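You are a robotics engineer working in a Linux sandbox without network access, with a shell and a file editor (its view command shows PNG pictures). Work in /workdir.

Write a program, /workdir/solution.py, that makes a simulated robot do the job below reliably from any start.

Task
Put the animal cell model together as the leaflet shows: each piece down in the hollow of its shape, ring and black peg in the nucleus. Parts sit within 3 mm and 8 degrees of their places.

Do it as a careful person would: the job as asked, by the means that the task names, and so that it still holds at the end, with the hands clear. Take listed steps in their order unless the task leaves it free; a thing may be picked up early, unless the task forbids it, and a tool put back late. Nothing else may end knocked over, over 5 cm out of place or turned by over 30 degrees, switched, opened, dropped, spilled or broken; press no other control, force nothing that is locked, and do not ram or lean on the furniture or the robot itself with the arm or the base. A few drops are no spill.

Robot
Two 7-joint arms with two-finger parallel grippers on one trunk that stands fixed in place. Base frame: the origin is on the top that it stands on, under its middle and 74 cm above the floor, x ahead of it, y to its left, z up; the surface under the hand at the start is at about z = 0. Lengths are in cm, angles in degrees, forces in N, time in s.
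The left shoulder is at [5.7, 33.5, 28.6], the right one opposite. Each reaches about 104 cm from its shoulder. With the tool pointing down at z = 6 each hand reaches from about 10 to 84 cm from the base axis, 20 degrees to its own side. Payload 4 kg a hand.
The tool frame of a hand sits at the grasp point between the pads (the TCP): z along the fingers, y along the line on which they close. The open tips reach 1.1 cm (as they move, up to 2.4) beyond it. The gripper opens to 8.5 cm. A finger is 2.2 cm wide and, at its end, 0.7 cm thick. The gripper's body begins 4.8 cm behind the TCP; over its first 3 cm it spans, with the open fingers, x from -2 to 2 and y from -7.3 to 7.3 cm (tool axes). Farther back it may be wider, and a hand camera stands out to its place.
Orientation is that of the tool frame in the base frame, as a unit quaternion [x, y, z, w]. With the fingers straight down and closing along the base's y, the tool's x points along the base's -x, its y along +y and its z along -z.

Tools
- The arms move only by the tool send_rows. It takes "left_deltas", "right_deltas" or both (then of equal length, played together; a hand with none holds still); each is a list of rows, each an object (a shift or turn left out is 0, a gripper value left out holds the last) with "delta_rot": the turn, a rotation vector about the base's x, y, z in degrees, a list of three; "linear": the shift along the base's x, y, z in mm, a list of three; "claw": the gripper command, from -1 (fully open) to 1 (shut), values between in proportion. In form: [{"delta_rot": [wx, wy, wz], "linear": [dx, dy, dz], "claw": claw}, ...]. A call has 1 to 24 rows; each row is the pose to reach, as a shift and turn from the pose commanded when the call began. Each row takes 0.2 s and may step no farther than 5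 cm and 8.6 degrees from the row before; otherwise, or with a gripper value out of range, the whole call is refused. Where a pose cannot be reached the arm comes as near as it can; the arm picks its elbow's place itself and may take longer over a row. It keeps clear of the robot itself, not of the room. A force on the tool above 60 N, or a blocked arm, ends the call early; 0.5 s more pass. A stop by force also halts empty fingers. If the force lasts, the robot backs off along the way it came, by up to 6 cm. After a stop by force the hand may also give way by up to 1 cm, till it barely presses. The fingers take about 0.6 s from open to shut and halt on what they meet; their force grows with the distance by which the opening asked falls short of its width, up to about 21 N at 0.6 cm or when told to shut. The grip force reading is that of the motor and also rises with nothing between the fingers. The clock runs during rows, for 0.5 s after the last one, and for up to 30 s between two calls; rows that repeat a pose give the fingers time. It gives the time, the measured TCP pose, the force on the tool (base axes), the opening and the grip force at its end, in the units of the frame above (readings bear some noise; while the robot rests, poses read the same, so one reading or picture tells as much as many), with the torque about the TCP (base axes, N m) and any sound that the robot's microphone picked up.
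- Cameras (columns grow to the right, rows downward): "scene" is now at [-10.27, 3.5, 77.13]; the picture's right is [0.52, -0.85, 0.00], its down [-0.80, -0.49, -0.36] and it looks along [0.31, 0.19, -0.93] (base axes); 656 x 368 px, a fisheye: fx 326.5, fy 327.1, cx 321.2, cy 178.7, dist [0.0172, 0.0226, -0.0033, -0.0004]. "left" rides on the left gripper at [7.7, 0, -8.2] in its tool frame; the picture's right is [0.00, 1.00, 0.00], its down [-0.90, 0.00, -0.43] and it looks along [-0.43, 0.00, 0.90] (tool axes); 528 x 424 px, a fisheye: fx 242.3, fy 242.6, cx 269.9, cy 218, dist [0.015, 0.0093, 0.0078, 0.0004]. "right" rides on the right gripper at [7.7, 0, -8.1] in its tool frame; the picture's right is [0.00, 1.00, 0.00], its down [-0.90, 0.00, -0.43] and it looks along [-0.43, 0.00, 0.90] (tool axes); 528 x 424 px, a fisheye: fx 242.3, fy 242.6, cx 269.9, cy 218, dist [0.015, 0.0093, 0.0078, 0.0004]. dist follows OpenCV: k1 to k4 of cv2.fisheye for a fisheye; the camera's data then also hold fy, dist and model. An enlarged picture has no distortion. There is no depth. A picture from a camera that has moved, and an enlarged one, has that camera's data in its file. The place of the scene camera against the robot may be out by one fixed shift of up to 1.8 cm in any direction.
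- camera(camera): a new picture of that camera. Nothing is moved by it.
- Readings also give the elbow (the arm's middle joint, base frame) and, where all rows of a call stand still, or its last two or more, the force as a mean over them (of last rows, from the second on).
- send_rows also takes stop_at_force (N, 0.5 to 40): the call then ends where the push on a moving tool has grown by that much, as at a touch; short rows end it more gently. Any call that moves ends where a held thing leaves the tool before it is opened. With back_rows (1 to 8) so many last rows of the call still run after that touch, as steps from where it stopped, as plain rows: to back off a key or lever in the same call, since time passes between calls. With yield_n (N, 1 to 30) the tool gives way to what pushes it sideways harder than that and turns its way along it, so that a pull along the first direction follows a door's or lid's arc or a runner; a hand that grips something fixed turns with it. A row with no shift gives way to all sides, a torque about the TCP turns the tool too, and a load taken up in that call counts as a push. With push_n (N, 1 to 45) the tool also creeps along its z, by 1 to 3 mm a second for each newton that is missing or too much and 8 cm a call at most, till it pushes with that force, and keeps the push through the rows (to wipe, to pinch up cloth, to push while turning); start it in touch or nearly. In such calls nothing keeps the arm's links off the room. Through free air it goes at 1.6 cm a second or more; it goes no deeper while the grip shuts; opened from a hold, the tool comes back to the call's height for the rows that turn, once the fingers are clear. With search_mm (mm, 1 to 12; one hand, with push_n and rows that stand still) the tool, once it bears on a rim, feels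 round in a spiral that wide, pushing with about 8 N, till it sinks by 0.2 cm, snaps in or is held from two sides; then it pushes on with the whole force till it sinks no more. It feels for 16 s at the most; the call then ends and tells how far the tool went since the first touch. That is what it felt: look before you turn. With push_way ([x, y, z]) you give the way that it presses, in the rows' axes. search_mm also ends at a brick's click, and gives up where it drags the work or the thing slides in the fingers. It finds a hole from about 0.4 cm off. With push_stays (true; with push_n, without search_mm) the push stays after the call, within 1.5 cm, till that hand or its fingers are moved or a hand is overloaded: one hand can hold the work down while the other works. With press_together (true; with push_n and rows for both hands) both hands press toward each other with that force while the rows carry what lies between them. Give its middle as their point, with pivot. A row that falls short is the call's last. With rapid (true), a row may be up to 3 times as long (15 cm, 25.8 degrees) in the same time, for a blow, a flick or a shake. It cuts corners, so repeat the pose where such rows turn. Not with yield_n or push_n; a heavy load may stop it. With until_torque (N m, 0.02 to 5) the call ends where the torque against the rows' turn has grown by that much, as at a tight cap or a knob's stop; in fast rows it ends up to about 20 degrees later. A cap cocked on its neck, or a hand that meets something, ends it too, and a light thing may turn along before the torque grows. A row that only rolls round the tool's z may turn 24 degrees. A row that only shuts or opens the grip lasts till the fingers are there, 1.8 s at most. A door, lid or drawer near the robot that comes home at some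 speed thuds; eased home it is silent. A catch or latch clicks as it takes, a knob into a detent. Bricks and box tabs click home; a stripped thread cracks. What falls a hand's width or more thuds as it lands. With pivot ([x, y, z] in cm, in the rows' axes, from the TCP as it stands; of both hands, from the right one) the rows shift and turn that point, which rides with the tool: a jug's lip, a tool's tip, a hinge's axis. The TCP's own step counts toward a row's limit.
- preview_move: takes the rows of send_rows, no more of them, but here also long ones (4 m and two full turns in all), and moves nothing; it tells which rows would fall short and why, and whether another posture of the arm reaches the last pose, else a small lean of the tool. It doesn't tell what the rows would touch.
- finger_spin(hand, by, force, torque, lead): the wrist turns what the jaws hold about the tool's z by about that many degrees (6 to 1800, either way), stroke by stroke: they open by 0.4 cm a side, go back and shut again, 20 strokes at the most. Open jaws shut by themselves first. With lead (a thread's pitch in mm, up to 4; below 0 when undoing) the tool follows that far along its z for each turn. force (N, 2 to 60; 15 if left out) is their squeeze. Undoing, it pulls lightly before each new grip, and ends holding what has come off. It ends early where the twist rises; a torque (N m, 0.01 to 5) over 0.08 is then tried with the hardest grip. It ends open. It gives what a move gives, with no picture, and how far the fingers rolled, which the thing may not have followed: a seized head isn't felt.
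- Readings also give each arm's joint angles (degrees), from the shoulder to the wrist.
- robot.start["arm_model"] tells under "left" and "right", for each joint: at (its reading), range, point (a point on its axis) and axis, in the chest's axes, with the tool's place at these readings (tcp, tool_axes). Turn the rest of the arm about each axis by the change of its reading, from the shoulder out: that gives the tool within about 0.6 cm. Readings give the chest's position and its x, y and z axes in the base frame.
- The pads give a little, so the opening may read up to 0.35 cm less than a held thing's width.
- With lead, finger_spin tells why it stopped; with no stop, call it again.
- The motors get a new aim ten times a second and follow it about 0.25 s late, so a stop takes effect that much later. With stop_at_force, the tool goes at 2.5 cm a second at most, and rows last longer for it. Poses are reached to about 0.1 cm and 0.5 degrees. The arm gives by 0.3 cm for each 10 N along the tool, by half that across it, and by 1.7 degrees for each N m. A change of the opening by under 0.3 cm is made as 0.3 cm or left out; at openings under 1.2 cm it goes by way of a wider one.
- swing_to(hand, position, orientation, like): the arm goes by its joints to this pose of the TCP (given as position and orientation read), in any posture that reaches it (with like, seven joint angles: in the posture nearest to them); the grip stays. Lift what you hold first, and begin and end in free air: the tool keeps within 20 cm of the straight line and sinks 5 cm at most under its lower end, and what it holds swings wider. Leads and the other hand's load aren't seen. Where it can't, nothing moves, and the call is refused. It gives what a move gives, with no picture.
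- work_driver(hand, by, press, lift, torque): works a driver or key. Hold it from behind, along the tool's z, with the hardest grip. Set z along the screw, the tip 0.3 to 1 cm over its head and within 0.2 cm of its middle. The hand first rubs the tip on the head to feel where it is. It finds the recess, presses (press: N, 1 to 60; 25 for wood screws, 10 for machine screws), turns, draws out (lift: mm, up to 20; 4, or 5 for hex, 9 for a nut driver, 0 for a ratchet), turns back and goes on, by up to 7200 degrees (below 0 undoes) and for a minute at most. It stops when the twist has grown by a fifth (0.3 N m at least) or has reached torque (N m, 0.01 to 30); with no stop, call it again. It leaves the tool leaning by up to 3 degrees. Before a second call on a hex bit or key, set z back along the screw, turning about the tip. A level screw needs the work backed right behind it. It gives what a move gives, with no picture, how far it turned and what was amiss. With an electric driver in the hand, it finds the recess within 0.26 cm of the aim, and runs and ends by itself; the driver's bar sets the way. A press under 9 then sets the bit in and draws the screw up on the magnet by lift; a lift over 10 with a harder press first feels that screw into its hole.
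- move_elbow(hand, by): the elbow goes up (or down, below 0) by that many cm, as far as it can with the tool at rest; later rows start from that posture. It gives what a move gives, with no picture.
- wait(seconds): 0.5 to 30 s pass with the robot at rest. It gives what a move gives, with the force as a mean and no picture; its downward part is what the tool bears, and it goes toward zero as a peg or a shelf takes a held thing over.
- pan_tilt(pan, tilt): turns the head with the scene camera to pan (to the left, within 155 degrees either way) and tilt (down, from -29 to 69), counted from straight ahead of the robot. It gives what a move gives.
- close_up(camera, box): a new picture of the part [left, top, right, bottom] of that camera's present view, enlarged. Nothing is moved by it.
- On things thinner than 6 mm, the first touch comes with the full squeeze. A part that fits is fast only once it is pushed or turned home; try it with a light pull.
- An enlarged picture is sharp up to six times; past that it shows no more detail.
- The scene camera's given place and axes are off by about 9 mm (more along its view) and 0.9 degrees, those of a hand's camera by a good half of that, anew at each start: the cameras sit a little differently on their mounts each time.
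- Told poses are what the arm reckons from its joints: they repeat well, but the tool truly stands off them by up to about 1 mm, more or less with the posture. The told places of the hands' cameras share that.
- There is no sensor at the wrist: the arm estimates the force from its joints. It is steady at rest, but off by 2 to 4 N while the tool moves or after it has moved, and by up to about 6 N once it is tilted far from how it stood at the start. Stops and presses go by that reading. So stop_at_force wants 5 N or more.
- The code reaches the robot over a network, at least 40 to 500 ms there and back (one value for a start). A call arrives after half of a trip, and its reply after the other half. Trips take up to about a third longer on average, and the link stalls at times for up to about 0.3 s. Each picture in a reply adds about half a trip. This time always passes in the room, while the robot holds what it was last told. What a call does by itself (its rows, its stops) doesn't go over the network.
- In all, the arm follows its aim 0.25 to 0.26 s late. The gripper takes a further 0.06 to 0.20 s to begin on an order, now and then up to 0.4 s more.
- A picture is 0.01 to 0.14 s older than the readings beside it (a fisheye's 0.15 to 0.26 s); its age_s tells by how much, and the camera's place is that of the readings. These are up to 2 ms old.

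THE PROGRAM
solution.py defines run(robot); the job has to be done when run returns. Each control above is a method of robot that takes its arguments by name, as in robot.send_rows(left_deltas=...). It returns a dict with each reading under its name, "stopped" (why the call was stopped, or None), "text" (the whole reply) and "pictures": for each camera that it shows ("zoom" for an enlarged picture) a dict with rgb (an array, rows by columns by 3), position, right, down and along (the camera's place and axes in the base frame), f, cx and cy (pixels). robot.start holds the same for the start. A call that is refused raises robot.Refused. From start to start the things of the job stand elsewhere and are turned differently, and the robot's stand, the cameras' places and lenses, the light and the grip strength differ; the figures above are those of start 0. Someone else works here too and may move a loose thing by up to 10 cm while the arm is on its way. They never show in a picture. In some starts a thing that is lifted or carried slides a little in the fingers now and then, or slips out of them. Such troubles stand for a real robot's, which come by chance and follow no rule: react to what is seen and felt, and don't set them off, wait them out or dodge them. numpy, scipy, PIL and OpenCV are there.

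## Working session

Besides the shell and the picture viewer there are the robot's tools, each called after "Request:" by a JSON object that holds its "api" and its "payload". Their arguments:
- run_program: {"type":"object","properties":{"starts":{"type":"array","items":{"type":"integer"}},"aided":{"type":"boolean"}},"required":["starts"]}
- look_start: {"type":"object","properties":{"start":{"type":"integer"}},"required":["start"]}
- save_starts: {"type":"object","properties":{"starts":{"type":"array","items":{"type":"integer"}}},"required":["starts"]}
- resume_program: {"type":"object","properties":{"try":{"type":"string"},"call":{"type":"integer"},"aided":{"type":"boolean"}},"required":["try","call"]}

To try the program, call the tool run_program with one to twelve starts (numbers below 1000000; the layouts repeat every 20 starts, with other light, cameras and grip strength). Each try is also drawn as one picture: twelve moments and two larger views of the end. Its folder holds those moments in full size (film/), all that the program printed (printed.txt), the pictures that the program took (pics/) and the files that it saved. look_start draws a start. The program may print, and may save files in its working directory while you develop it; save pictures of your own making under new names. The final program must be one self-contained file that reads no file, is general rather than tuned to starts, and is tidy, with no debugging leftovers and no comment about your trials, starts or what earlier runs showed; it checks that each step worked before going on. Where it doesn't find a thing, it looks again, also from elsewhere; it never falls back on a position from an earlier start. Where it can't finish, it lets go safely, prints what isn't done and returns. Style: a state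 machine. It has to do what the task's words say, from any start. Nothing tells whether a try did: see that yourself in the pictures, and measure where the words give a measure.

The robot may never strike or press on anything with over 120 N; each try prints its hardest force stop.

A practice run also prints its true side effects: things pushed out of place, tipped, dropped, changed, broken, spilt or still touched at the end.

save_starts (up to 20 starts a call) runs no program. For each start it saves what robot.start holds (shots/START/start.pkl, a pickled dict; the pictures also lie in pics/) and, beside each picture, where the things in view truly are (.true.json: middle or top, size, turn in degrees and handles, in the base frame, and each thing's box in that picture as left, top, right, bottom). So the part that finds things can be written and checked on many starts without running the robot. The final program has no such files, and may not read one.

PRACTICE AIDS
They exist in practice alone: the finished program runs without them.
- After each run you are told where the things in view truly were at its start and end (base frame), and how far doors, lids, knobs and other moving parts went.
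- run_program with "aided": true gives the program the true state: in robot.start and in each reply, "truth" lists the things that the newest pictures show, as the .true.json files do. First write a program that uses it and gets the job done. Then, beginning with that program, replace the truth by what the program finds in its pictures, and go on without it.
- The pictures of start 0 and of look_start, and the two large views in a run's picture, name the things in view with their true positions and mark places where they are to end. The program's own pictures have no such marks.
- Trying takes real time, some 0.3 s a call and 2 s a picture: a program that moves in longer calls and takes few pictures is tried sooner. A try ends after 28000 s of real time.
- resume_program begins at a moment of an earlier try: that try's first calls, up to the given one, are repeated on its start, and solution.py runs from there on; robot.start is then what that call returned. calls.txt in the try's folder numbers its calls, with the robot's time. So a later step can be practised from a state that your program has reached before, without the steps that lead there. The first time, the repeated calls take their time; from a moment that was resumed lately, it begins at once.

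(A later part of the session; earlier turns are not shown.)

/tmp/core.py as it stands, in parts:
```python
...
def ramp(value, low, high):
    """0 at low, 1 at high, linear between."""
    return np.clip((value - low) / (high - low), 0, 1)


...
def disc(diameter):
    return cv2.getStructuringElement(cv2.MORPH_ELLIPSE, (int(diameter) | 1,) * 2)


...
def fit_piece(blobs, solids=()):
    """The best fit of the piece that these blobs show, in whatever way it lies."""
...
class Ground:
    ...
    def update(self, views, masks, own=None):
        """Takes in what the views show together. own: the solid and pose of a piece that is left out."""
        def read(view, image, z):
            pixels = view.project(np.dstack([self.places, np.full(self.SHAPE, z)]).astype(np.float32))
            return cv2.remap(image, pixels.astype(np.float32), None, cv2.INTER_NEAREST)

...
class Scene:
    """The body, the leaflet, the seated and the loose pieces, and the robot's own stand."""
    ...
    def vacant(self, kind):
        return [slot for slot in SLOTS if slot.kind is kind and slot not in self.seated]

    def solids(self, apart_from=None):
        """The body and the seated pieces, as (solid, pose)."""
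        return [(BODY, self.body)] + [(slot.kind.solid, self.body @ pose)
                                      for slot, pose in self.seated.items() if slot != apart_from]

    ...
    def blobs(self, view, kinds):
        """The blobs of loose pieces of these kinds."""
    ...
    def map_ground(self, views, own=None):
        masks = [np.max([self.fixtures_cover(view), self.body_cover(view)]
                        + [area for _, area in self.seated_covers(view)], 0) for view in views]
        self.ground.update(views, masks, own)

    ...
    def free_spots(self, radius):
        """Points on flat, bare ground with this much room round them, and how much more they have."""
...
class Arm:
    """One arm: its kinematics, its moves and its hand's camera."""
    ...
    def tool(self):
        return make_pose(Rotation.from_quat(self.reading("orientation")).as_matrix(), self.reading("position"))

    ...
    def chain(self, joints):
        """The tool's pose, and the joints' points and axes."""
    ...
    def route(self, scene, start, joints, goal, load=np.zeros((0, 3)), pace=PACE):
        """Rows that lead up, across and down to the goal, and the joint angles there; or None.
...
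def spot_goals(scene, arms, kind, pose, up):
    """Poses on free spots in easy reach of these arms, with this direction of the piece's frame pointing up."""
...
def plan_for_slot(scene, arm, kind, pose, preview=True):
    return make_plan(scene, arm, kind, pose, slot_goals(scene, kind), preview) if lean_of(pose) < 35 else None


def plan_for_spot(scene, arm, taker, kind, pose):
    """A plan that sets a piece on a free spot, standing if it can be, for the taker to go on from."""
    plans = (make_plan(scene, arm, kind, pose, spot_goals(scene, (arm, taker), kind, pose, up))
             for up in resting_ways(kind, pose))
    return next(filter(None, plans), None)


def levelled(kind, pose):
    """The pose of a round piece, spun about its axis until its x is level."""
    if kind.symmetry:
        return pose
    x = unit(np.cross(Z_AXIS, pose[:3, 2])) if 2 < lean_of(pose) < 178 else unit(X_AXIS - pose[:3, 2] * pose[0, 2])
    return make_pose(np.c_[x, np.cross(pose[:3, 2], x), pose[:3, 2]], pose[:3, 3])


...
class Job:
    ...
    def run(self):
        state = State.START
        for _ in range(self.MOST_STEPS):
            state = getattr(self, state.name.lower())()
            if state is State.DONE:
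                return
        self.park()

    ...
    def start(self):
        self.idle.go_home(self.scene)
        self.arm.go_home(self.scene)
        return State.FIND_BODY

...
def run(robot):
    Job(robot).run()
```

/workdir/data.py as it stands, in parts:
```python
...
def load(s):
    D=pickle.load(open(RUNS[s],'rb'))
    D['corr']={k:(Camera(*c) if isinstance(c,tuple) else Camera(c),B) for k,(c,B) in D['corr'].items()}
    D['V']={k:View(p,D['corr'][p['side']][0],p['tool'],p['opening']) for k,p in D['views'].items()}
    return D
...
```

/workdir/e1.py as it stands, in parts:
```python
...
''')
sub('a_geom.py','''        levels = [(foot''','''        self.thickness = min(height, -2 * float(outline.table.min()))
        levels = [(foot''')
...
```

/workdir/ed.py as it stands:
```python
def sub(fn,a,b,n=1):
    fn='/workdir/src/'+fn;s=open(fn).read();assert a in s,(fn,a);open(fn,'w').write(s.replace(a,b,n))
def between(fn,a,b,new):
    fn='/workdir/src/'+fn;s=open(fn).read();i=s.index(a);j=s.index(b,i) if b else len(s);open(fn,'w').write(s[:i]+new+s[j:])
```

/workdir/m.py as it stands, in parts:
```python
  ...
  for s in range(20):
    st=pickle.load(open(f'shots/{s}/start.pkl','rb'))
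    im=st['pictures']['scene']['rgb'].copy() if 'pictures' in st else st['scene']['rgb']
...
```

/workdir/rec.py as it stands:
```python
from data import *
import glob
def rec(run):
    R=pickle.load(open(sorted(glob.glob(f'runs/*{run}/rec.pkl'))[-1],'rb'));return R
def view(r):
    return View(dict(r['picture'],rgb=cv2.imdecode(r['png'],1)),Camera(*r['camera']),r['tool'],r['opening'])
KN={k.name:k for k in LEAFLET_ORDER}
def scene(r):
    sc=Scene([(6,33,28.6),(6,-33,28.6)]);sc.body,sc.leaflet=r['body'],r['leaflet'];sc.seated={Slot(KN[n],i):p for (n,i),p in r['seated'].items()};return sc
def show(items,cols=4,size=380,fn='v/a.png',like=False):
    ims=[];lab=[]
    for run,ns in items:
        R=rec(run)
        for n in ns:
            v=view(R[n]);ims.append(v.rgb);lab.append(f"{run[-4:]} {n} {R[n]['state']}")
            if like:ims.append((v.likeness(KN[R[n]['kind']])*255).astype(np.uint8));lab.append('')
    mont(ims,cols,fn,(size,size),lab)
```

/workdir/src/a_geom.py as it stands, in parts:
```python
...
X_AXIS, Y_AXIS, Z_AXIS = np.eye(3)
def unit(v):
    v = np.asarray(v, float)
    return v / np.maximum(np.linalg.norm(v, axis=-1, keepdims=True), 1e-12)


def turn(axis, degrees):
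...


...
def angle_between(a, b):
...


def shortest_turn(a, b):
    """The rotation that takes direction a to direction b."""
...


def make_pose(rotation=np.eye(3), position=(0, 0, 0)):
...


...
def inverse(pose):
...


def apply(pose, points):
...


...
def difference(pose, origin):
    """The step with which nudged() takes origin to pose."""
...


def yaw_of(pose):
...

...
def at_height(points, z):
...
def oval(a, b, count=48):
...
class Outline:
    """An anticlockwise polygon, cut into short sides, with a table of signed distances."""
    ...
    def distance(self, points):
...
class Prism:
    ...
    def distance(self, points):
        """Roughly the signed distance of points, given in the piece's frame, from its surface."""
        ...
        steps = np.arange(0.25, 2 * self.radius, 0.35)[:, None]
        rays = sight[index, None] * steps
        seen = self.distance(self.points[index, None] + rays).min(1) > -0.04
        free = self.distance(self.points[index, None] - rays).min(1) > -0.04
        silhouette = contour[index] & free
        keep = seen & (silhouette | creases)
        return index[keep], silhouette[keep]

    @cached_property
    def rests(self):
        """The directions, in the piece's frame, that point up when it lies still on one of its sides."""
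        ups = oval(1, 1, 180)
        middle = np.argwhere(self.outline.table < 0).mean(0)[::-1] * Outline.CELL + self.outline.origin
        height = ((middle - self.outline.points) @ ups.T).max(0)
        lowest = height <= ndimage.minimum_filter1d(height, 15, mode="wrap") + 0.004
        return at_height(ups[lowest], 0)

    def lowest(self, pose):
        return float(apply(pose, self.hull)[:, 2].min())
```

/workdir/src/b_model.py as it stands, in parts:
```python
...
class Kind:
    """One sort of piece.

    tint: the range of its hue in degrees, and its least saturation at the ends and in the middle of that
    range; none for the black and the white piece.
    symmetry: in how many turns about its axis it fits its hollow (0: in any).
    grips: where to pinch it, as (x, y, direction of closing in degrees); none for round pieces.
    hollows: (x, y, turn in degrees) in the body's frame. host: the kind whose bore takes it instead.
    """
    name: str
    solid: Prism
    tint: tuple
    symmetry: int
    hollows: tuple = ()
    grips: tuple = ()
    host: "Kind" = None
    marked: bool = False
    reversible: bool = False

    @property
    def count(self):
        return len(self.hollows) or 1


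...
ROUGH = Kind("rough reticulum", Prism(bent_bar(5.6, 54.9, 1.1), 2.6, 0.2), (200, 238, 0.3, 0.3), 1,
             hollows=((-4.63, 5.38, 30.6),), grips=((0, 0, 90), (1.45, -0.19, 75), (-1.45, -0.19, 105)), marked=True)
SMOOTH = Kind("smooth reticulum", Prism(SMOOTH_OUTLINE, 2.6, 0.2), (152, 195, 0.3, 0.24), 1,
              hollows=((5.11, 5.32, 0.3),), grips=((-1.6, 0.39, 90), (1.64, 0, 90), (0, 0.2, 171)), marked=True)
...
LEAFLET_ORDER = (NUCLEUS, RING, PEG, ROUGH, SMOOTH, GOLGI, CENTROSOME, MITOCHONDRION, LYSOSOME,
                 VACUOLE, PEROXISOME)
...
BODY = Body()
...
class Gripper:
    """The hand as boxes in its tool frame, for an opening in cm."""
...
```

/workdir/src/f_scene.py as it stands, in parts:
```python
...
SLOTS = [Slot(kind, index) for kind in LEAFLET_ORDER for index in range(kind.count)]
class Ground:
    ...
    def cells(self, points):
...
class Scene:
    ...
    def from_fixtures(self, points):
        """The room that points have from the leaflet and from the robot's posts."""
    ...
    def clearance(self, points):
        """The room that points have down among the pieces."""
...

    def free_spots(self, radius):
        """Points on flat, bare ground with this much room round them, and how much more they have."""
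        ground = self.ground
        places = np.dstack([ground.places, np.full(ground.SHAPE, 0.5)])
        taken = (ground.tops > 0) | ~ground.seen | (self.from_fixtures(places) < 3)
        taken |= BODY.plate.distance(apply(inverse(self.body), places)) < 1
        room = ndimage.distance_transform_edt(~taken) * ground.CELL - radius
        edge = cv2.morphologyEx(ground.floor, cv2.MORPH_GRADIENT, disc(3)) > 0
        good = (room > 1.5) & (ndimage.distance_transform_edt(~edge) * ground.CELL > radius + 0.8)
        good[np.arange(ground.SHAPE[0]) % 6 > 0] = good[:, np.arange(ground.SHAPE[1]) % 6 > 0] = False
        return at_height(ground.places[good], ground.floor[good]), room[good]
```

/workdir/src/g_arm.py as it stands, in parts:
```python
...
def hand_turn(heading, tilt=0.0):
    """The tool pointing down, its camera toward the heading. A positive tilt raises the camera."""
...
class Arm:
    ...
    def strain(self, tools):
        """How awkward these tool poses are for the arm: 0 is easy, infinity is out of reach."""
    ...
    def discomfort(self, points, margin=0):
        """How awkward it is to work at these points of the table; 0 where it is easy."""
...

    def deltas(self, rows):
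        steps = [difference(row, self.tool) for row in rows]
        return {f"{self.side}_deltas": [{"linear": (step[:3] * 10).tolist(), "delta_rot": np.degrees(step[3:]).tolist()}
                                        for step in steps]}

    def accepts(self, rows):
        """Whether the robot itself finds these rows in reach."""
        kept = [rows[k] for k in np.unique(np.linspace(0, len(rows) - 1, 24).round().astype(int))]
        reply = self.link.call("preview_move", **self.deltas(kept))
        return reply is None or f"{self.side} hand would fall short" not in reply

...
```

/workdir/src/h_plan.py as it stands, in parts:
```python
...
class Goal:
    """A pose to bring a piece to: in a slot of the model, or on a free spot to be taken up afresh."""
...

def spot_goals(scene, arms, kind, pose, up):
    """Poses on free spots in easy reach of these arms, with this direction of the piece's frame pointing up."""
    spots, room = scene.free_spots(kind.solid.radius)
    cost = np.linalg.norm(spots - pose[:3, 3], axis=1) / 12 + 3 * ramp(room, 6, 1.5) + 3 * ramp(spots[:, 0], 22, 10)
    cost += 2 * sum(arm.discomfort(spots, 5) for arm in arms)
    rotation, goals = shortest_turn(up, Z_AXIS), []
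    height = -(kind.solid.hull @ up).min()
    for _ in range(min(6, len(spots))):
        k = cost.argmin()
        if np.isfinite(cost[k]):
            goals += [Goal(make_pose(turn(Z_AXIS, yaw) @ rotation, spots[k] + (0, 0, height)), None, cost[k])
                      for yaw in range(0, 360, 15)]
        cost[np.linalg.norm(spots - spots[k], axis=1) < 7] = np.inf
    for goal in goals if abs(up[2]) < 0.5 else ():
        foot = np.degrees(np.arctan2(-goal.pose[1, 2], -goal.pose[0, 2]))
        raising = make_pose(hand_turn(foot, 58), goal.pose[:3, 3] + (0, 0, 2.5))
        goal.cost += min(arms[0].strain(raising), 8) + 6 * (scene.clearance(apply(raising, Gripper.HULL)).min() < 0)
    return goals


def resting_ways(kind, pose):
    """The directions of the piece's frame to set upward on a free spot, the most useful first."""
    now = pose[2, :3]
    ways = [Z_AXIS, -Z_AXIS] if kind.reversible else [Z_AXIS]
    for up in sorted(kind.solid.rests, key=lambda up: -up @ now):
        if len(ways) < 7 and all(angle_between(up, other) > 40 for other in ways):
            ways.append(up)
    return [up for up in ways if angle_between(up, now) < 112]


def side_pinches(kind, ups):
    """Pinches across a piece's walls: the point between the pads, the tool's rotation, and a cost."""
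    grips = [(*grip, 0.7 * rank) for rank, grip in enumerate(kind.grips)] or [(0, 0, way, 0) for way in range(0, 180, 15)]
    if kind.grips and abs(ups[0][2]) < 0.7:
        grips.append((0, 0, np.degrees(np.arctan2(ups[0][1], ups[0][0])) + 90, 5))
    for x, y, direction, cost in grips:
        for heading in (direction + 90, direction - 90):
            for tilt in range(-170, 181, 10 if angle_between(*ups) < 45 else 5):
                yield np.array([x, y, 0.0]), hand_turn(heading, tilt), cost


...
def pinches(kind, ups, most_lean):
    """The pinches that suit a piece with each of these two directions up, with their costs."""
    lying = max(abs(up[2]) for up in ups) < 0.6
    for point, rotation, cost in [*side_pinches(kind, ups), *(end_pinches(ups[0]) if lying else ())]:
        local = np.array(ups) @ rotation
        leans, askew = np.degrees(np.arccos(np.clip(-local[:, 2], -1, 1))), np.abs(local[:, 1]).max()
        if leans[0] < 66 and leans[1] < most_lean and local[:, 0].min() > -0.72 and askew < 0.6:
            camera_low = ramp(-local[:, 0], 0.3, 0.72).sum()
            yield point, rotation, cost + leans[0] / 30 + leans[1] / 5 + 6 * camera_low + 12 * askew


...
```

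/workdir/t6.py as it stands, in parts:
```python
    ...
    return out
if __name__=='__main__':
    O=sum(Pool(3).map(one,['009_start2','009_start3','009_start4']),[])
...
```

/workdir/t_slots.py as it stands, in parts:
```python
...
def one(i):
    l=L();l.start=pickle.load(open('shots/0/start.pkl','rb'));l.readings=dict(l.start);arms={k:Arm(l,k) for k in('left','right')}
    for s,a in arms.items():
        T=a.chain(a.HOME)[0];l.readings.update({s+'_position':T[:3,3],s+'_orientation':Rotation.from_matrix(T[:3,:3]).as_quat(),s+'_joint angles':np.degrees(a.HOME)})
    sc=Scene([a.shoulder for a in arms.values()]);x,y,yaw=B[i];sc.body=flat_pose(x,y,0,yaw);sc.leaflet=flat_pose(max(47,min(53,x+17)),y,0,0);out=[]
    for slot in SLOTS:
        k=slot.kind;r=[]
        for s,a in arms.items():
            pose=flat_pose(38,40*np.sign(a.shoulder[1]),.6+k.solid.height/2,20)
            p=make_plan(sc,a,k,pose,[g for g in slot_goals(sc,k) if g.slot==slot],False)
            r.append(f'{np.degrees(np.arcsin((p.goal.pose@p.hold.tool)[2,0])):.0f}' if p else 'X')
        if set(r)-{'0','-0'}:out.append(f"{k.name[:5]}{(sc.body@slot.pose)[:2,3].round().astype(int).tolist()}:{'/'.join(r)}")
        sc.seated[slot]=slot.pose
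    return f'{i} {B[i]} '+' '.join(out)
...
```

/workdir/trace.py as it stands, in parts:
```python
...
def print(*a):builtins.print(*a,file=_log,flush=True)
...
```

```bash
cd /workdir && cat > t_re.py <<'E'
from rec import *
class L:
    def call(self,*a,**k):return None
def setup(run,n):
    R=rec(run);r=R[n]
    l=L();s=int(run.split('start')[1])%20
    l.start=pickle.load(open(f'shots/{s}/start.pkl','rb'));l.readings=dict(l.start);arms={k:Arm(l,k) for k in('left','right')}
    sc=scene(r);sc.posts=Scene([a.shoulder for a in arms.values()]).posts
    for q in R[:n+1]:
        if q['state'] in('survey',) and q['leaflet'] is not None:
            s2=scene(q);s2.ground=sc.ground;s2.map_ground([view(q)])
    return R,r,l,arms,sc
def put(l,arm,j):
    T=arm.chain(j)[0];l.readings.update({arm.side+'_position':T[:3,3],arm.side+'_orientation':Rotation.from_matrix(T[:3,:3]).as_quat(),arm.side+'_joint angles':np.degrees(j)})
def place(l,sc,arm,T):
    for r in (0,-1.5,1.5):
        j=np.r_[arm.HOME[:6],r];w=arm.route(sc,arm.chain(j)[0],j,T)
        if w:put(l,arm,w[1]);return True
tl=lambda T:round(np.degrees(np.arcsin(T[2,0])))
def say(p):
    if not p:return None
    return f"{'slot' if p.goal.slot else 'SPOT'} {p.goal.pose[:2,3].round()} up {p.goal.pose[2,:3].round(1)} tilt {tl(p.pose@p.hold.tool)}/{tl(p.goal.pose@p.hold.tool)} w{p.hold.width:.2f} +{p.opening-p.hold.width:.1f}/{p.release-p.hold.width:.1f} c{p.cost:.1f} at {p.hold.tool[:3,3].round(1)}"
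def replan(run,ns):
    R,r,l,arms,sc=setup(run,ns[-1]);k=KN[r['kind']];arm=arms[r['side']];other=[a for a in arms.values() if a is not arm][0]
    vs=[view(R[n]) for n in ns];bl=[max(sc.blobs(v,[k]),key=lambda b:b.weight) for v in vs]
    f=fit_piece(bl,sc.solids());pose=levelled(k,f.pose);sc.map_ground(vs,(k.solid,pose))
    print(place(l,sc,arm,r['tool']),pose.round(2),sc.body[:3,3],yaw_of(sc.body),sc.leaflet[:3,3],yaw_of(sc.leaflet))
    put(l,other,np.r_[arm.HOME[:6],0])
    return sc,arm,other,k,pose
if __name__=='__main__':
    import sys
    sc,arm,other,k,pose=replan(sys.argv[1],[int(a) for a in sys.argv[2:]])
    print('own',say(plan_for_slot(sc,arm,k,pose)));print('rival',say(plan_for_slot(sc,other,k,pose)))
    print('spot own',say(plan_for_spot(sc,arm,arm,k,pose)));print('spot other',say(plan_for_spot(sc,arm,other,k,pose)))
    print([ (sc.body@s.pose)[:3,3] for s in sc.vacant(k)])
E
python3 t_re.py 010_start18 50 51; grep -A17 "start 18" tab.txt
```

```text
True [[ 0.12  0.99  0.   42.06]
 [-0.99  0.12  0.   51.16]
 [ 0.   -0.    1.    1.96]
 [ 0.    0.    0.    1.  ]] [2.24025107e+01 1.29664966e+01 1.00075853e-02] 3.314412858919822 [47.  8.  0.] 1.0
own None
rival None
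spot own None
spot other None
[array([17.46920813, 18.06981357,  3.71000506])]
== start 18 16
  cell model body      [22.4, 12.9, 1.7]    [30.0, 21.6, 3.3]  yaw     4 tilt   0 z [0.0, 3.3] 
  chromatin ring       [24.2, 32.4, 1.6]    [4.0, 4.0, 1.9]    yaw   103 tilt   0 z [0.6, 2.5] 
  golgi body           [32.1, -25.6, 1.9]   [5.8, 3.3, 2.6]    yaw     0 tilt   0 z [0.6, 3.2] 
  leaflet              [56.8, 8.2, 13.3]    [42.0, 19.3, 26.5] yaw   -89 tilt   0 z [0.0, 26.5] 
  model centrosome     [16.7, -11.7, 1.9]   [3.0, 2.6, 2.6]    yaw  -157 tilt   0 z [0.6, 3.2] 
  model lysosome       [20.7, 40.3, 1.9]    [2.1, 2.1, 2.6]    yaw    54 tilt   0 z [0.6, 3.2] 
  model lysosome       [25.5, -18.5, 1.9]   [2.1, 2.1, 2.6]    yaw   -90 tilt   0 z [0.6, 3.2] 
  model mitochondrion  [19.5, -22.4, 1.9]   [4.5, 2.1, 2.6]    yaw  -166 tilt   0 z [0.6, 3.2] 
  model mitochondrion  [30.5, 52.0, 1.9]    [4.5, 2.1, 2.6]    yaw   -13 tilt   0 z [0.6, 3.2] 
  model mitochondrion  [43.9, -1.8, 1.3]    [4.5, 2.1, 2.6]    yaw   -88 tilt   0 z [0.0, 2.6] 
  model nucleolus      [46.5, 38.0, 0.8]    [1.6, 1.6, 3.2]    yaw   -95 tilt  90 z [-0.4, 1.9] 
  model nucleus        [33.4, 31.5, 1.8]    [5.6, 5.6, 2.4]    yaw    43 tilt   0 z [0.6, 3.0] 
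  model peroxisome     [46.4, -28.3, 1.3]   [2.5, 2.2, 2.6]    yaw    15 tilt   0 z [0.0, 2.6] 
  model vacuole        [18.2, 51.7, 1.9]    [3.8, 2.5, 2.6]    yaw  -106 tilt   0 z [0.6, 3.2] 
  rough reticulum      [41.0, 51.0, 1.9]    [11.4, 4.6, 2.6]   yaw   -83 tilt   0 z [0.6, 3.2] 
  smooth reticulum     [27.6, -11.0, 1.9]   [5.1, 3.9, 2.6]    yaw   162 tilt   0 z [0.6, 3.2] 
== start 19 16
```

```bash
cd /workdir && cat dev.py data.py | head -60; cat > t7.py <<'E'
from t_re import *
import data
sc,arm,other,k,pose=replan('010_start18',[50,51])
goals=spot_goals(sc,(arm,other),k,pose,Z_AXIS)
print(len(goals),{tuple(g.pose[:2,3].round()):round(g.cost,1) for g in goals})
spots,room=sc.free_spots(k.solid.radius);print(spots.round().tolist()[:80])
g=sc.ground
im=np.dstack([g.seen*80,(g.floor>0)*160,(g.tops>0)*255]).astype(np.uint8)
cv2.imwrite('v/a.png',cv2.resize(im.transpose(1,0,2)[::-1,::-1],None,fx=2,fy=2,interpolation=0))
E
python3 t7.py
```

```text
import glob,os
def source(extra=''):
    return ''.join(open(f).read() for f in sorted(glob.glob('/workdir/src/[a-z]_*.py')))+extra
def load():
    import sys,types
    open('/tmp/core.py','w').write(source());sys.path.insert(0,'/tmp')
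    import core;return core
import dev;dev.load();from core import *
import pickle,glob,time;from mont import *
RUNS={int(f.split('start')[1].split('/')[0]):f for f in sorted(glob.glob('runs/00[678]*/data.pkl'))}
def load(s):
    D=pickle.load(open(RUNS[s],'rb'))
    D['corr']={k:(Camera(*c) if isinstance(c,tuple) else Camera(c),B) for k,(c,B) in D['corr'].items()}
    D['V']={k:View(p,D['corr'][p['side']][0],p['tool'],p['opening']) for k,p in D['views'].items()}
    return D
KINDS={'model nucleus':NUCLEUS,'chromatin ring':RING,'model nucleolus':PEG,'rough reticulum':ROUGH,'smooth reticulum':SMOOTH,'golgi body':GOLGI,'model centrosome':CENTROSOME,'model mitochondrion':MITOCHONDRION,'model lysosome':LYSOSOME,'model vacuole':VACUOLE,'model peroxisome':PEROXISOME}
def true_pose(t):
    k=KINDS[t['name']];o=k.solid.outline.points
    if k is SMOOTH:
        q=o@turn(Z_AXIS,20)[:2,:2].T;c=(q.max(0)+q.min(0))/2
        return flat_pose(*t['centre'],t['yaw'])@flat_pose(-c[0],-c[1],0,20)
    return flat_pose(*t['centre'],t['yaw'])@make_pose(position=np.r_[-(o.max(0)+o.min(0))/2,0])
def pairs(D):
    for k,p in D['views'].items():
        if 'target' in p and k.endswith('_0'):
            yield k[:-2],p['target'],[D['V'][j] for j in D['V'] if j.startswith(k[:-1])],p['side']
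True [[ 0.12  0.99  0.   42.06]
 [-0.99  0.12  0.   51.16]
 [ 0.   -0.    1.    1.96]
 [ 0.    0.    0.    1.  ]] [2.24025107e+01 1.29664966e+01 1.00075853e-02] 3.314412858919822 [47.  8.  0.] 1.0
144 {(np.float64(22.0), np.float64(-38.0)): np.float64(76.3), (np.float64(29.0), np.float64(-38.0)): np.float64(88.4), (np.float64(36.0), np.float64(-38.0)): np.float64(99.7), (np.float64(36.0), np.float64(62.0)): np.float64(109.0), (np.float64(50.0), np.float64(58.0)): np.float64(109.6), (np.float64(23.0), np.float64(62.0)): np.float64(109.8)}
[[22.0, -38.0, 0.0], [23.0, -38.0, 0.0], [24.0, -38.0, 0.0], [26.0, -38.0, 0.0], [28.0, -38.0, 0.0], [29.0, -38.0, 0.0], [30.0, -38.0, 0.0], [32.0, -38.0, 0.0], [34.0, -38.0, 0.0], [35.0, -38.0, 0.0], [36.0, -38.0, 0.0], [38.0, -38.0, 0.0], [40.0, -38.0, 0.0], [41.0, -38.0, 0.0], [42.0, -38.0, 0.0], [44.0, -38.0, 0.0], [46.0, -38.0, 0.0], [47.0, -38.0, 0.0], [30.0, 42.0, 1.0], [8.0, 52.0, 0.0], [8.0, 53.0, 0.0], [8.0, 54.0, 0.0], [50.0, 58.0, 0.0], [48.0, 59.0, 0.0], [50.0, 59.0, 0.0], [16.0, 62.0, 0.0], [17.0, 62.0, 0.0], [18.0, 62.0, 0.0], [20.0, 62.0, 0.0], [22.0, 62.0, 0.0], [23.0, 62.0, 0.0], [24.0, 62.0, 0.0], [26.0, 62.0, 0.0], [28.0, 62.0, 0.0], [29.0, 62.0, 0.0], [30.0, 62.0, 0.0], [32.0, 62.0, 0.0], [34.0, 62.0, 0.0], [35.0, 62.0, 0.0], [36.0, 62.0, 0.0], [38.0, 62.0, 0.0], [17.0, 64.0, 0.0], [18.0, 64.0, 0.0], [20.0, 64.0, 0.0], [22.0, 64.0, 0.0], [23.0, 64.0, 0.0], [24.0, 64.0, 0.0], [26.0, 64.0, 0.0], [28.0, 64.0, 0.0], [29.0, 64.0, 0.0], [30.0, 64.0, 0.0], [32.0, 64.0, 0.0], [34.0, 64.0, 0.0], [35.0, 64.0, 0.0], [36.0, 64.0, 0.0], [38.0, 64.0, 0.0]]
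```

View /workdir/v/a.png

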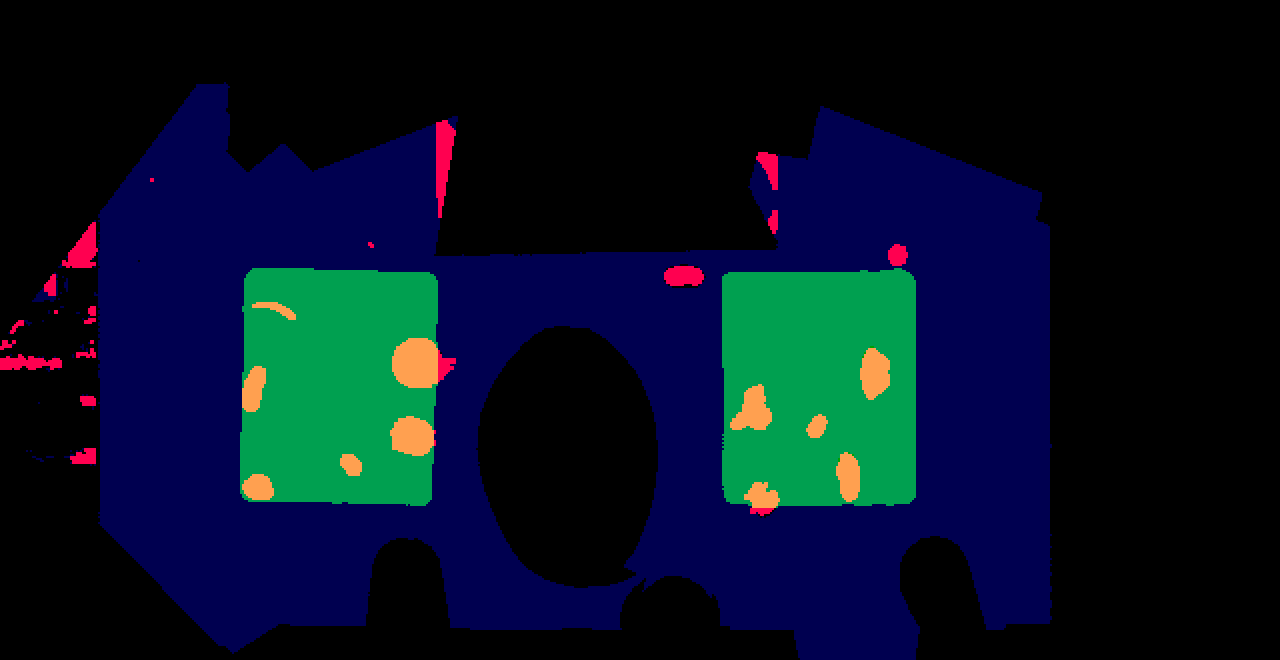

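```bash
cd /workdir && cat t_slots.py; python3 - <<'E'
import re
for blk in open('/workdir/tab.txt').read().split('== ')[1:]:
    L=blk.split('\n');g=lambda n:[l for l in L if n in l]
    print(L[0],'|',g('body')[0][22:42],g('body')[0][57:70],'| rough',g('rough')[0][22:42],g('rough')[0][57:80],'| leaf',(g('leaflet') or [' '*80])[0][22:42])
E
```

```text
from data import *
import re
from multiprocessing import Pool
class L:pass
B=[(float(a),float(b),float(c)) for a,b,c in re.findall(r'cell model body\s+\[([-\d.]+), ([-\d.]+), .*?yaw\s+(-?\d+)',open('tab.txt').read())]
def one(i):
    l=L();l.start=pickle.load(open('shots/0/start.pkl','rb'));l.readings=dict(l.start);arms={k:Arm(l,k) for k in('left','right')}
    for s,a in arms.items():
        T=a.chain(a.HOME)[0];l.readings.update({s+'_position':T[:3,3],s+'_orientation':Rotation.from_matrix(T[:3,:3]).as_quat(),s+'_joint angles':np.degrees(a.HOME)})
    sc=Scene([a.shoulder for a in arms.values()]);x,y,yaw=B[i];sc.body=flat_pose(x,y,0,yaw);sc.leaflet=flat_pose(max(47,min(53,x+17)),y,0,0);out=[]
    for slot in SLOTS:
        k=slot.kind;r=[]
        for s,a in arms.items():
            pose=flat_pose(38,40*np.sign(a.shoulder[1]),.6+k.solid.height/2,20)
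            p=make_plan(sc,a,k,pose,[g for g in slot_goals(sc,k) if g.slot==slot],False)
            r.append(f'{np.degrees(np.arcsin((p.goal.pose@p.hold.tool)[2,0])):.0f}' if p else 'X')
        if set(r)-{'0','-0'}:out.append(f"{k.name[:5]}{(sc.body@slot.pose)[:2,3].round().astype(int).tolist()}:{'/'.join(r)}")
        sc.seated[slot]=slot.pose
    return f'{i} {B[i]} '+' '.join(out)
for r in Pool(2).map(one,range(len(B))):print(r)
start 0 16 |  [25.6, 6.4, 1.7]    3.3]  yaw  -1 | rough  [41.4, 46.4, 1.9]   .6]   yaw   -28 tilt    | leaf                     
start 1 16 |  [28.7, 7.5, 1.7]    3.3]  yaw     | rough  [47.8, 49.2, 1.9]   .6]   yaw   -33 tilt    | leaf  [62.5, 7.0, 13.3]  
start 2 16 |  [35.0, 7.0, 1.7]    3.3]  yaw   - | rough  [44.9, 37.5, 1.9]   .6]   yaw   -83 tilt    | leaf                     
start 3 16 |  [29.0, 8.4, 1.7]    3.3]  yaw     | rough  [46.0, 34.1, 1.9]   .6]   yaw  -156 tilt    | leaf                     
start 4 16 |  [27.5, -2.8, 1.7]   3.3]  yaw   1 | rough  [46.9, 39.6, 1.9]   .6]   yaw  -108 tilt    | leaf  [62.5, -3.0, 13.3] 
start 5 16 |  [34.1, 0.9, 1.7]    3.3]  yaw     | rough  [48.7, 33.8, 1.9]   .6]   yaw    72 tilt    | leaf  [62.5, 3.5, 13.3]  
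start 6 16 |  [33.7, 6.2, 1.7]    3.3]  yaw   - | rough  [45.6, 43.3, 1.9]   .6]   yaw  -109 tilt    | leaf  [62.5, 7.0, 13.3]  
start 7 16 |  [36.1, 1.0, 1.7]    3.3]  yaw     | rough  [41.7, 44.0, 1.9]   .6]   yaw  -178 tilt    | leaf  [61.7, 4.1, 13.3]  
start 8 16 |  [26.1, 17.2, 1.7]   3.3]  yaw   - | rough  [44.2, 53.8, 1.8]   .6]   yaw   168 tilt    | leaf                     
start 9 16 |  [25.9, -1.9, 1.7]   3.3]  yaw  -1 | rough  [38.5, 37.3, 1.9]   .6]   yaw   101 tilt    | leaf  [57.5, -3.0, 13.3] 
start 10 16 |  [23.3, 5.0, 1.7]    3.3]  yaw   - | rough  [45.6, 46.4, 1.8]   .6]   yaw   159 tilt    | leaf  [56.7, 5.7, 13.3]  
start 11 16 |  [26.9, 11.4, 1.7]   3.3]  yaw   1 | rough  [15.4, 52.4, 1.8]   .6]   yaw   168 tilt    | leaf                     
start 12 16 |  [30.0, -3.0, 1.7]   3.3]  yaw   - | rough  [39.8, 32.2, 1.9]   .6]   yaw   -98 tilt    | leaf  [56.7, -1.7, 13.3] 
start 13 16 |  [30.6, -2.6, 1.7]   3.3]  yaw   - | rough  [43.5, 30.5, 1.9]   .6]   yaw   -34 tilt    | leaf  [57.5, -3.0, 13.3] 
start 14 16 |  [34.9, 7.0, 1.7]    3.3]  yaw   - | rough  [35.9, 47.6, 1.9]   .6]   yaw   106 tilt    | leaf  [61.7, 13.4, 13.3] 
start 15 16 |  [21.5, 4.7, 1.7]    3.3]  yaw   1 | rough  [40.1, 38.3, 1.9]   .6]   yaw   -95 tilt    | leaf  [57.5, 2.0, 13.3]  
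start 16 16 |  [34.9, 7.0, 1.7]    3.3]  yaw   - | rough  [50.4, 40.0, 1.8]   .6]   yaw   107 tilt    | leaf                     
start 17 16 |  [33.8, 11.3, 1.7]   3.3]  yaw   - | rough  [20.8, 34.5, 1.7]   .6]   yaw   103 tilt  1 | leaf                     
start 18 16 |  [22.4, 12.9, 1.7]   3.3]  yaw     | rough  [41.0, 51.0, 1.9]   .6]   yaw   -83 tilt    | leaf  [56.8, 8.2, 13.3]  
start 19 16 |  [23.0, 3.5, 1.7]    3.3]  yaw   1 | rough  [43.4, 43.8, 1.8]   .6]   yaw   -49 tilt  1 | leaf  [57.4, 1.2, 13.3]  
```

```bash
cd /workdir && cp -r src src_010 && python3 - <<'E'
from ed import *
between('f_scene.py','    def free_spots(',None,'''    def free_ground(self):
        """For each cell of the ground how much room there is round it; none at the edges of the boards."""
        ground = self.ground
        places = np.dstack([ground.places, np.full(ground.SHAPE, 0.5)])
        taken = (ground.tops > 0) | ~ground.seen | (self.from_fixtures(places) < 3)
        taken |= BODY.plate.distance(apply(inverse(self.body), places)) < 1
        edge = cv2.morphologyEx(ground.floor, cv2.MORPH_GRADIENT, disc(3)) > 0
        room, flat = (ndimage.distance_transform_edt(~area) * ground.CELL for area in (taken, edge))
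        return room * (flat > 0.8)
''')
between('h_plan.py','def spot_goals(','def side_pinches(','''def spot_goals(scene, arms, kind, pose, up):
    """Poses on free spots in easy reach of these arms, with this direction of the piece's frame pointing up."""
    ground, solid, free = scene.ground, kind.solid, scene.free_ground()
    spots = at_height(ground.places[::6, ::6].reshape(-1, 2), ground.floor[::6, ::6].ravel())
    spots = spots[free[::6, ::6].ravel() > 1.5]
    turns = [turn(Z_AXIS, yaw) @ shortest_turn(up, Z_AXIS) for yaw in range(0, 360, 15)]
    room = np.array([free[ground.cells(spots[:, None] + solid.surface[::5] @ each.T)].min(1) for each in turns]).T
    cost = np.linalg.norm(spots - pose[:3, 3], axis=1) / 12 + 3 * ramp(spots[:, 0], 22, 10)
    cost += 2 * sum(arm.discomfort(spots, 5) for arm in arms)
    cost = np.where(room > 1.5, cost[:, None] + 3 * ramp(room, 6, 1.5), np.inf)
    height, goals = -(solid.hull @ up).min(), []
    for _ in range(6):
        if not np.isfinite(cost).any():
            break
        k = cost.min(1).argmin()
        goals += [Goal(make_pose(each, spots[k] + (0, 0, height)), None, price)
                  for each, price in zip(turns, cost[k]) if np.isfinite(price)]
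        cost[np.linalg.norm(spots - spots[k], axis=1) < 7] = np.inf
    for goal in goals if abs(up[2]) < 0.5 else ():
        foot = np.degrees(np.arctan2(-goal.pose[1, 2], -goal.pose[0, 2]))
        raising = make_pose(hand_turn(foot, 58), goal.pose[:3, 3] + (0, 0, 2.5))
        goal.cost += min(arms[0].strain(raising), 8) + 6 * (scene.clearance(apply(raising, Gripper.HULL)).min() < 0)
    return goals


def resting_ways(kind, pose):
    """The directions of the piece's frame to set upward on a free spot, the most useful first.

    A piece that lies high on its side may also be set on the edge of its foot, from where it settles upright.
    """
    now, solid = pose[2, :3], kind.solid
    ways = [Z_AXIS, -Z_AXIS] if kind.reversible else [Z_AXIS]
    side = unit(now * (1, 1, 0))
    if abs(now[2]) < 0.3 and np.degrees(np.arctan2(solid.height / 2, solid.height_of_middle(side))) < 33:
        ways.append(unit(side + 0.93 * Z_AXIS))
    sides = []
    for up in sorted(solid.rests, key=lambda up: -up @ now):
        if len(sides) < 6 and all(angle_between(up, other) > 40 for other in sides):
            sides.append(up)
    return [up for up in ways + sides if angle_between(up, now) < 112]


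''')
between('a_geom.py','    @cached_property\n    def rests','    def lowest(','''    def height_of_middle(self, up):
        """How high the centre of mass is when the piece lies on its side with this direction up."""
        middle = np.argwhere(self.outline.table < 0).mean(0)[::-1] * Outline.CELL + self.outline.origin
        return ((middle - self.outline.points) @ up[..., :2].T).max(0)

    @cached_property
    def rests(self):
        """The directions, in the piece's frame, that point up when it lies still on one of its sides."""
        ups = at_height(oval(1, 1, 180), 0)
        height = self.height_of_middle(ups)
        return ups[height <= ndimage.minimum_filter1d(height, 15, mode="wrap") + 0.004]

''')
sub('h_plan.py','''    if kind.grips and abs(ups[0][2]) < 0.7:
        grips.append((0, 0, np.degrees(np.arctan2(ups[0][1], ups[0][0])) + 90, 5))
''','''    for up in ups:
        if kind.grips and abs(up[2]) < 0.5:
            grips += [(0, 0, np.degrees(np.arctan2(up[1], up[0])) + 90, 5)] + [(*grip, 3) for grip in kind.end_grips]
''')
sub('h_plan.py','lying = max(abs(up[2]) for up in ups) < 0.6','lying = abs(ups[0][2]) < 0.6 and abs(ups[1][2]) < 0.75')
sub('h_plan.py','and askew < 0.6:','and askew < 0.7:')
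sub('b_model.py','''none for round pieces.
''','''none for round pieces.
    end_grips: more of them, only for turning it over.
''')
sub('b_model.py','''    grips: tuple = ()
''','''    grips: tuple = ()
    end_grips: tuple = ()
''')
sub('b_model.py','''(-1.45, -0.19, 105)), marked=True)''','''(-1.45, -0.19, 105)),
             end_grips=((4.35, -2.08, 39), (-4.35, -2.08, 141)), marked=True)''')
between('g_arm.py','    def deltas(','    def accepts(','''    def deltas(self, rows):
        """The rows as the robot takes them. Their turns run on past half a turn."""
        deltas, rotation = [], np.zeros(3)
        for row in rows:
            step = difference(row, self.tool)
            rotation = min((step[3:], step[3:] - 2 * np.pi * unit(step[3:])), key=lambda way: np.linalg.norm(way - rotation))
            deltas.append({"linear": (step[:3] * 10).tolist(), "delta_rot": np.degrees(rotation).tolist()})
        return {f"{self.side}_deltas": deltas}

''')
E
cat > t8.py <<'E'
from t_re import *
import sys
from multiprocessing import Pool
R,r,l,arms,sc0=setup('010_start9',20)
sc0.ground.tops[:]=0
def one(a):
    k,up,side,xy,yaw=a;k=KN[k];sc=sc0;sc.seated={s:s.pose for s in SLOTS[:[x.kind for x in SLOTS].index(k)]}
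    arm=arms[side];other=[x for x in arms.values() if x is not arm][0]
    def rest(up,xy,yaw):return make_pose(turn(Z_AXIS,yaw)@shortest_turn(up,Z_AXIS),(*xy,sc.ground.floor[sc.ground.cells(np.array(xy,float))]-(k.solid.hull@up).min()))
    pose=levelled(k,rest(up,xy,yaw));out=[];t0=time.time()
    for step in range(5):
        for x in arms.values():put(l,x,np.r_[arm.HOME[:6],0])
        if k.reversible and pose[2,2]<-.5:pose=pose@make_pose(turn(X_AXIS,180))
        p=plan_for_slot(sc,arm,k,pose,False) or plan_for_slot(sc,other,k,pose,False)
        if p:out.append('SLOT');break
        p=plan_for_spot(sc,arm,arm,k,pose)
        if not p:out.append('NONE');break
        g=p.goal.pose;out.append(f'{g[2,:3].round(1).tolist()} w{p.hold.width:.1f} c{p.cost:.0f}')
        if .5<g[2,2]<.9:g=make_pose(shortest_turn(g[:3,2],Z_AXIS)@g[:3,:3],(*g[:2,3],sc.ground.floor[sc.ground.cells(g[:3,3])]+k.solid.height/2))
        pose=levelled(k,g)
    return k.name[:6],up.round(2).tolist(),side,yaw,out,round(time.time()-t0,1)
jobs=[]
for k in LEAFLET_ORDER:
    if sys.argv[1:] and k.name[:4] not in sys.argv[1:]:continue
    ups=[-Z_AXIS]
    for u in k.solid.rests[:(1 if not k.symmetry else None)]:
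        if all(angle_between(u,o)>15 for o in ups):ups.append(u)
    for u in ups[:3 if k.symmetry>1 else 99]:
        for side,xy,yaw in(('left',(38,36),20),('right',(30,-28),160)):jobs.append((k.name,u,side,xy,yaw))
for x in Pool(2).imap(one,jobs):print(*x)
E
sed -i 's/    def call(self,\*a,\*\*k):return None/    def call(self,*a,**k):return None/' t_re.py; time python3 t8.py
```

```text
nucleu [-0.0, -0.0, -1.0] left 20 ['[-0.5, -0.9, 0.0] w5.6 c19', '[0.0, 0.7, 0.7] w5.6 c11', 'SLOT'] 2.3
nucleu [-0.0, -0.0, -1.0] right 160 ['[0.5, 0.9, 0.0] w5.6 c21', '[0.0, 0.0, 1.0] w5.6 c17', 'SLOT'] 1.4
nucleu [1.0, 0.0, 0.0] left 20 ['NONE'] 2.2
nucleu [1.0, 0.0, 0.0] right 160 ['[0.0, 0.7, 0.7] w2.4 c21', 'SLOT'] 0.8
chroma [-0.0, -0.0, -1.0] left 20 ['NONE'] 3.1
chroma [-0.0, -0.0, -1.0] right 160 ['SLOT'] 0.1
chroma [1.0, 0.0, 0.0] left 20 ['NONE'] 2.4
chroma [1.0, 0.0, 0.0] right 160 ['[0.0, 1.0, 0.0] w1.9 c5', '[0.0, 0.0, 1.0] w4.0 c18', 'SLOT'] 1.9
black  [-0.0, -0.0, -1.0] left 20 ['NONE'] 2.5
black  [-0.0, -0.0, -1.0] right 160 ['SLOT'] 0.1
black  [1.0, 0.0, 0.0] left 20 ['NONE'] 1.8
black  [1.0, 0.0, 0.0] right 160 ['[0.0, 1.0, 0.0] w3.2 c6', '[0.0, 0.0, 1.0] w1.6 c18', 'SLOT'] 0.8
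rough  [-0.0, -0.0, -1.0] left 20 ['NONE'] 0.5
rough  [-0.0, -0.0, -1.0] right 160 ['[-0.0, -1.0, 0.0] w2.4 c47', '[-0.0, -1.0, 0.0] w2.6 c4', '[0.0, 0.0, 1.0] w2.4 c28', 'SLOT'] 3.3
rough  [0.0, 1.0, 0.0] left 20 ['NONE'] 1.0
rough  [0.0, 1.0, 0.0] right 160 ['NONE'] 0.9
rough  [-0.0, -1.0, 0.0] left 20 ['[0.0, 0.0, 1.0] w2.4 c26', 'SLOT'] 0.4
rough  [-0.0, -1.0, 0.0] right 160 ['[0.0, 0.0, 1.0] w2.5 c28', 'SLOT'] 0.3
smooth [-0.0, -0.0, -1.0] left 20 ['NONE'] 1.1
smooth [-0.0, -0.0, -1.0] right 160 ['[0.5, 0.9, 0.0] w5.1 c26', '[0.0, 0.0, 1.0] w5.1 c22', 'SLOT'] 0.5
smooth [0.47, 0.88, 0.0] left 20 ['NONE'] 0.7
smooth [0.47, 0.88, 0.0] right 160 ['[0.5, 0.9, 0.0] w2.6 c8', '[0.0, 0.0, 1.0] w5.1 c22', 'SLOT'] 0.6
smooth [-1.0, 0.0, 0.0] left 20 ['NONE'] 0.7
smooth [-1.0, 0.0, 0.0] right 160 ['[-1.0, 0.0, 0.0] w2.6 c5', '[0.0, 0.0, 1.0] w1.6 c18', 'SLOT'] 0.8
smooth [0.28, -0.96, 0.0] left 20 ['[0.3, -1.0, -0.0] w4.8 c11', '[0.0, 0.0, 1.0] w4.8 c26', 'SLOT'] 0.7
smooth [0.28, -0.96, 0.0] right 160 ['[0.0, 0.0, 1.0] w4.6 c27', 'SLOT'] 0.3
golgi  [-0.0, -0.0, -1.0] left 20 ['[0.0, 1.0, 0.0] w5.8 c20', '[0.0, 0.0, 1.0] w5.8 c18', 'SLOT'] 0.5
golgi  [-0.0, -0.0, -1.0] right 160 ['[0.8, 0.6, -0.0] w4.3 c27', '[0.8, 0.6, -0.0] w2.6 c2', '[0.8, 0.6, -0.0] w2.6 c2', '[0.8, 0.6, -0.0] w2.6 c2', '[0.8, 0.6, -0.0] w2.6 c2'] 6.3
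golgi  [0.77, 0.64, 0.0] left 20 ['NONE'] 1.4
golgi  [0.77, 0.64, 0.0] right 160 ['[0.8, 0.6, -0.0] w2.6 c5', '[0.0, 0.0, 1.0] w4.4 c26', 'SLOT'] 2.0
golgi  [0.0, 1.0, 0.0] left 20 ['[0.0, 0.0, 1.0] w5.8 c18', 'SLOT'] 0.3
golgi  [0.0, 1.0, 0.0] right 160 ['[0.0, 0.0, 1.0] w5.8 c20', 'SLOT'] 0.2
golgi  [-0.74, 0.67, 0.0] left 20 ['NONE'] 1.5
golgi  [-0.74, 0.67, 0.0] right 160 ['[-0.5, 0.5, 0.7] w4.4 c18', 'SLOT'] 0.4
golgi  [-0.0, -1.0, 0.0] left 20 ['[0.0, 0.0, 1.0] w5.8 c19', 'SLOT'] 0.3
golgi  [-0.0, -1.0, 0.0] right 160 ['[-0.0, -1.0, 0.0] w5.8 c6', '[0.0, 0.0, 1.0] w5.8 c20', 'SLOT'] 0.5
centro [-0.0, -0.0, -1.0] left 20 ['NONE'] 0.6
centro [-0.0, -0.0, -1.0] right 160 ['NONE'] 0.5
centro [0.0, 1.0, 0.0] left 20 ['NONE'] 0.8
centro [0.0, 1.0, 0.0] right 160 ['[0.0, 1.0, 0.0] w3.0 c12', '[0.0, 0.0, 1.0] w3.0 c17', 'SLOT'] 0.5
centro [-1.0, 0.0, 0.0] left 20 ['NONE'] 0.9
centro [-1.0, 0.0, 0.0] right 160 ['[-1.0, 0.0, 0.0] w2.6 c7', '[0.0, 0.0, 1.0] w2.6 c20', 'SLOT'] 0.5
centro [0.62, -0.79, 0.0] left 20 ['NONE'] 0.5
centro [0.62, -0.79, 0.0] right 160 ['[0.0, 0.0, 1.0] w3.7 c23', 'SLOT'] 0.2
mitoch [-0.0, -0.0, -1.0] left 20 ['NONE'] 0.5
mitoch [-0.0, -0.0, -1.0] right 160 ['NONE'] 0.4
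mitoch [0.0, 1.0, 0.0] left 20 ['[0.0, 1.0, 0.0] w4.5 c3', '[0.0, 0.0, 1.0] w4.5 c19', 'SLOT'] 0.5
mitoch [0.0, 1.0, 0.0] right 160 ['[0.0, 1.0, 0.0] w4.5 c6', '[0.0, 0.0, 1.0] w4.5 c18', 'SLOT'] 0.5
mitoch [-0.0, -1.0, 0.0] left 20 ['[-0.0, -1.0, 0.0] w4.5 c2', '[0.0, 0.0, 1.0] w4.5 c19', 'SLOT'] 0.6
mitoch [-0.0, -1.0, 0.0] right 160 ['[-0.0, -1.0, 0.0] w4.5 c6', '[0.0, 0.0, 1.0] w4.5 c18', 'SLOT'] 0.5
lysoso [-0.0, -0.0, -1.0] left 20 ['NONE'] 2.0
lysoso [-0.0, -0.0, -1.0] right 160 ['[0.5, 0.9, 0.0] w2.1 c16', '[0.0, 0.0, 1.0] w2.1 c18', 'SLOT'] 2.5
lysoso [1.0, 0.03, 0.0] left 20 ['NONE'] 2.5
lysoso [1.0, 0.03, 0.0] right 160 ['[0.0, 1.0, -0.0] w2.6 c6', '[0.0, 0.0, 1.0] w2.1 c18', 'SLOT'] 0.8
vacuol [-0.0, -0.0, -1.0] left 20 ['NONE'] 0.5
vacuol [-0.0, -0.0, -1.0] right 160 ['NONE'] 0.4
vacuol [0.03, 1.0, 0.0] left 20 ['NONE'] 0.9
vacuol [0.03, 1.0, 0.0] right 160 ['[0.0, 1.0, -0.0] w3.8 c6', '[0.0, 0.0, 1.0] w3.8 c18', 'SLOT'] 0.6
vacuol [-0.03, -1.0, 0.0] left 20 ['NONE'] 1.0
vacuol [-0.03, -1.0, 0.0] right 160 ['[-0.0, -1.0, 0.0] w3.8 c7', '[0.0, 0.0, 1.0] w3.8 c13', 'SLOT'] 0.5
peroxi [-0.0, -0.0, -1.0] left 20 ['NONE'] 1.4
peroxi [-0.0, -0.0, -1.0] right 160 ['[0.9, 0.5, 0.0] w2.5 c21', '[0.0, 0.0, 1.0] w2.5 c23', 'SLOT'] 0.4
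peroxi [0.87, 0.5, 0.0] left 20 ['NONE'] 1.6
peroxi [0.87, 0.5, 0.0] right 160 ['[0.9, 0.5, 0.0] w2.6 c7', '[0.0, 0.0, 1.0] w2.5 c23', 'SLOT'] 0.6
peroxi [0.0, 1.0, 0.0] left 20 ['NONE'] 1.5
peroxi [0.0, 1.0, 0.0] right 160 ['[0.0, 1.0, 0.0] w2.5 c11', '[0.0, 0.0, 1.0] w2.5 c23', 'SLOT'] 0.7
real	0m38.035s
user	1m11.821s
sys	0m0.320s
```

```bash
cd /workdir && cat > t7.py <<'E'
from t_re import *
R,r,l,arms,sc=setup('010_start9',20)
sc.ground.tops[:]=0
g=sc.ground
print(g.floor[g.cells(np.array([[38.,y] for y in range(10,50,2)]))].round(1),g.height[g.cells(np.array([[38.,y] for y in range(10,50,2)]))].round(1))
E
python3 t7.py
```

```text
[0.  0.  0.  0.6 0.6 0.6 0.6 0.6 0.6 0.6 0.6 0.6 0.6 0.6 0.6 0.6 0.  0.
 0.  0. ] [0.  0.  0.  0.6 0.6 0.6 0.6 0.6 0.6 0.6 0.6 0.6 4.1 4.1 4.1 4.1 4.1 0.
 0.  0. ]
```

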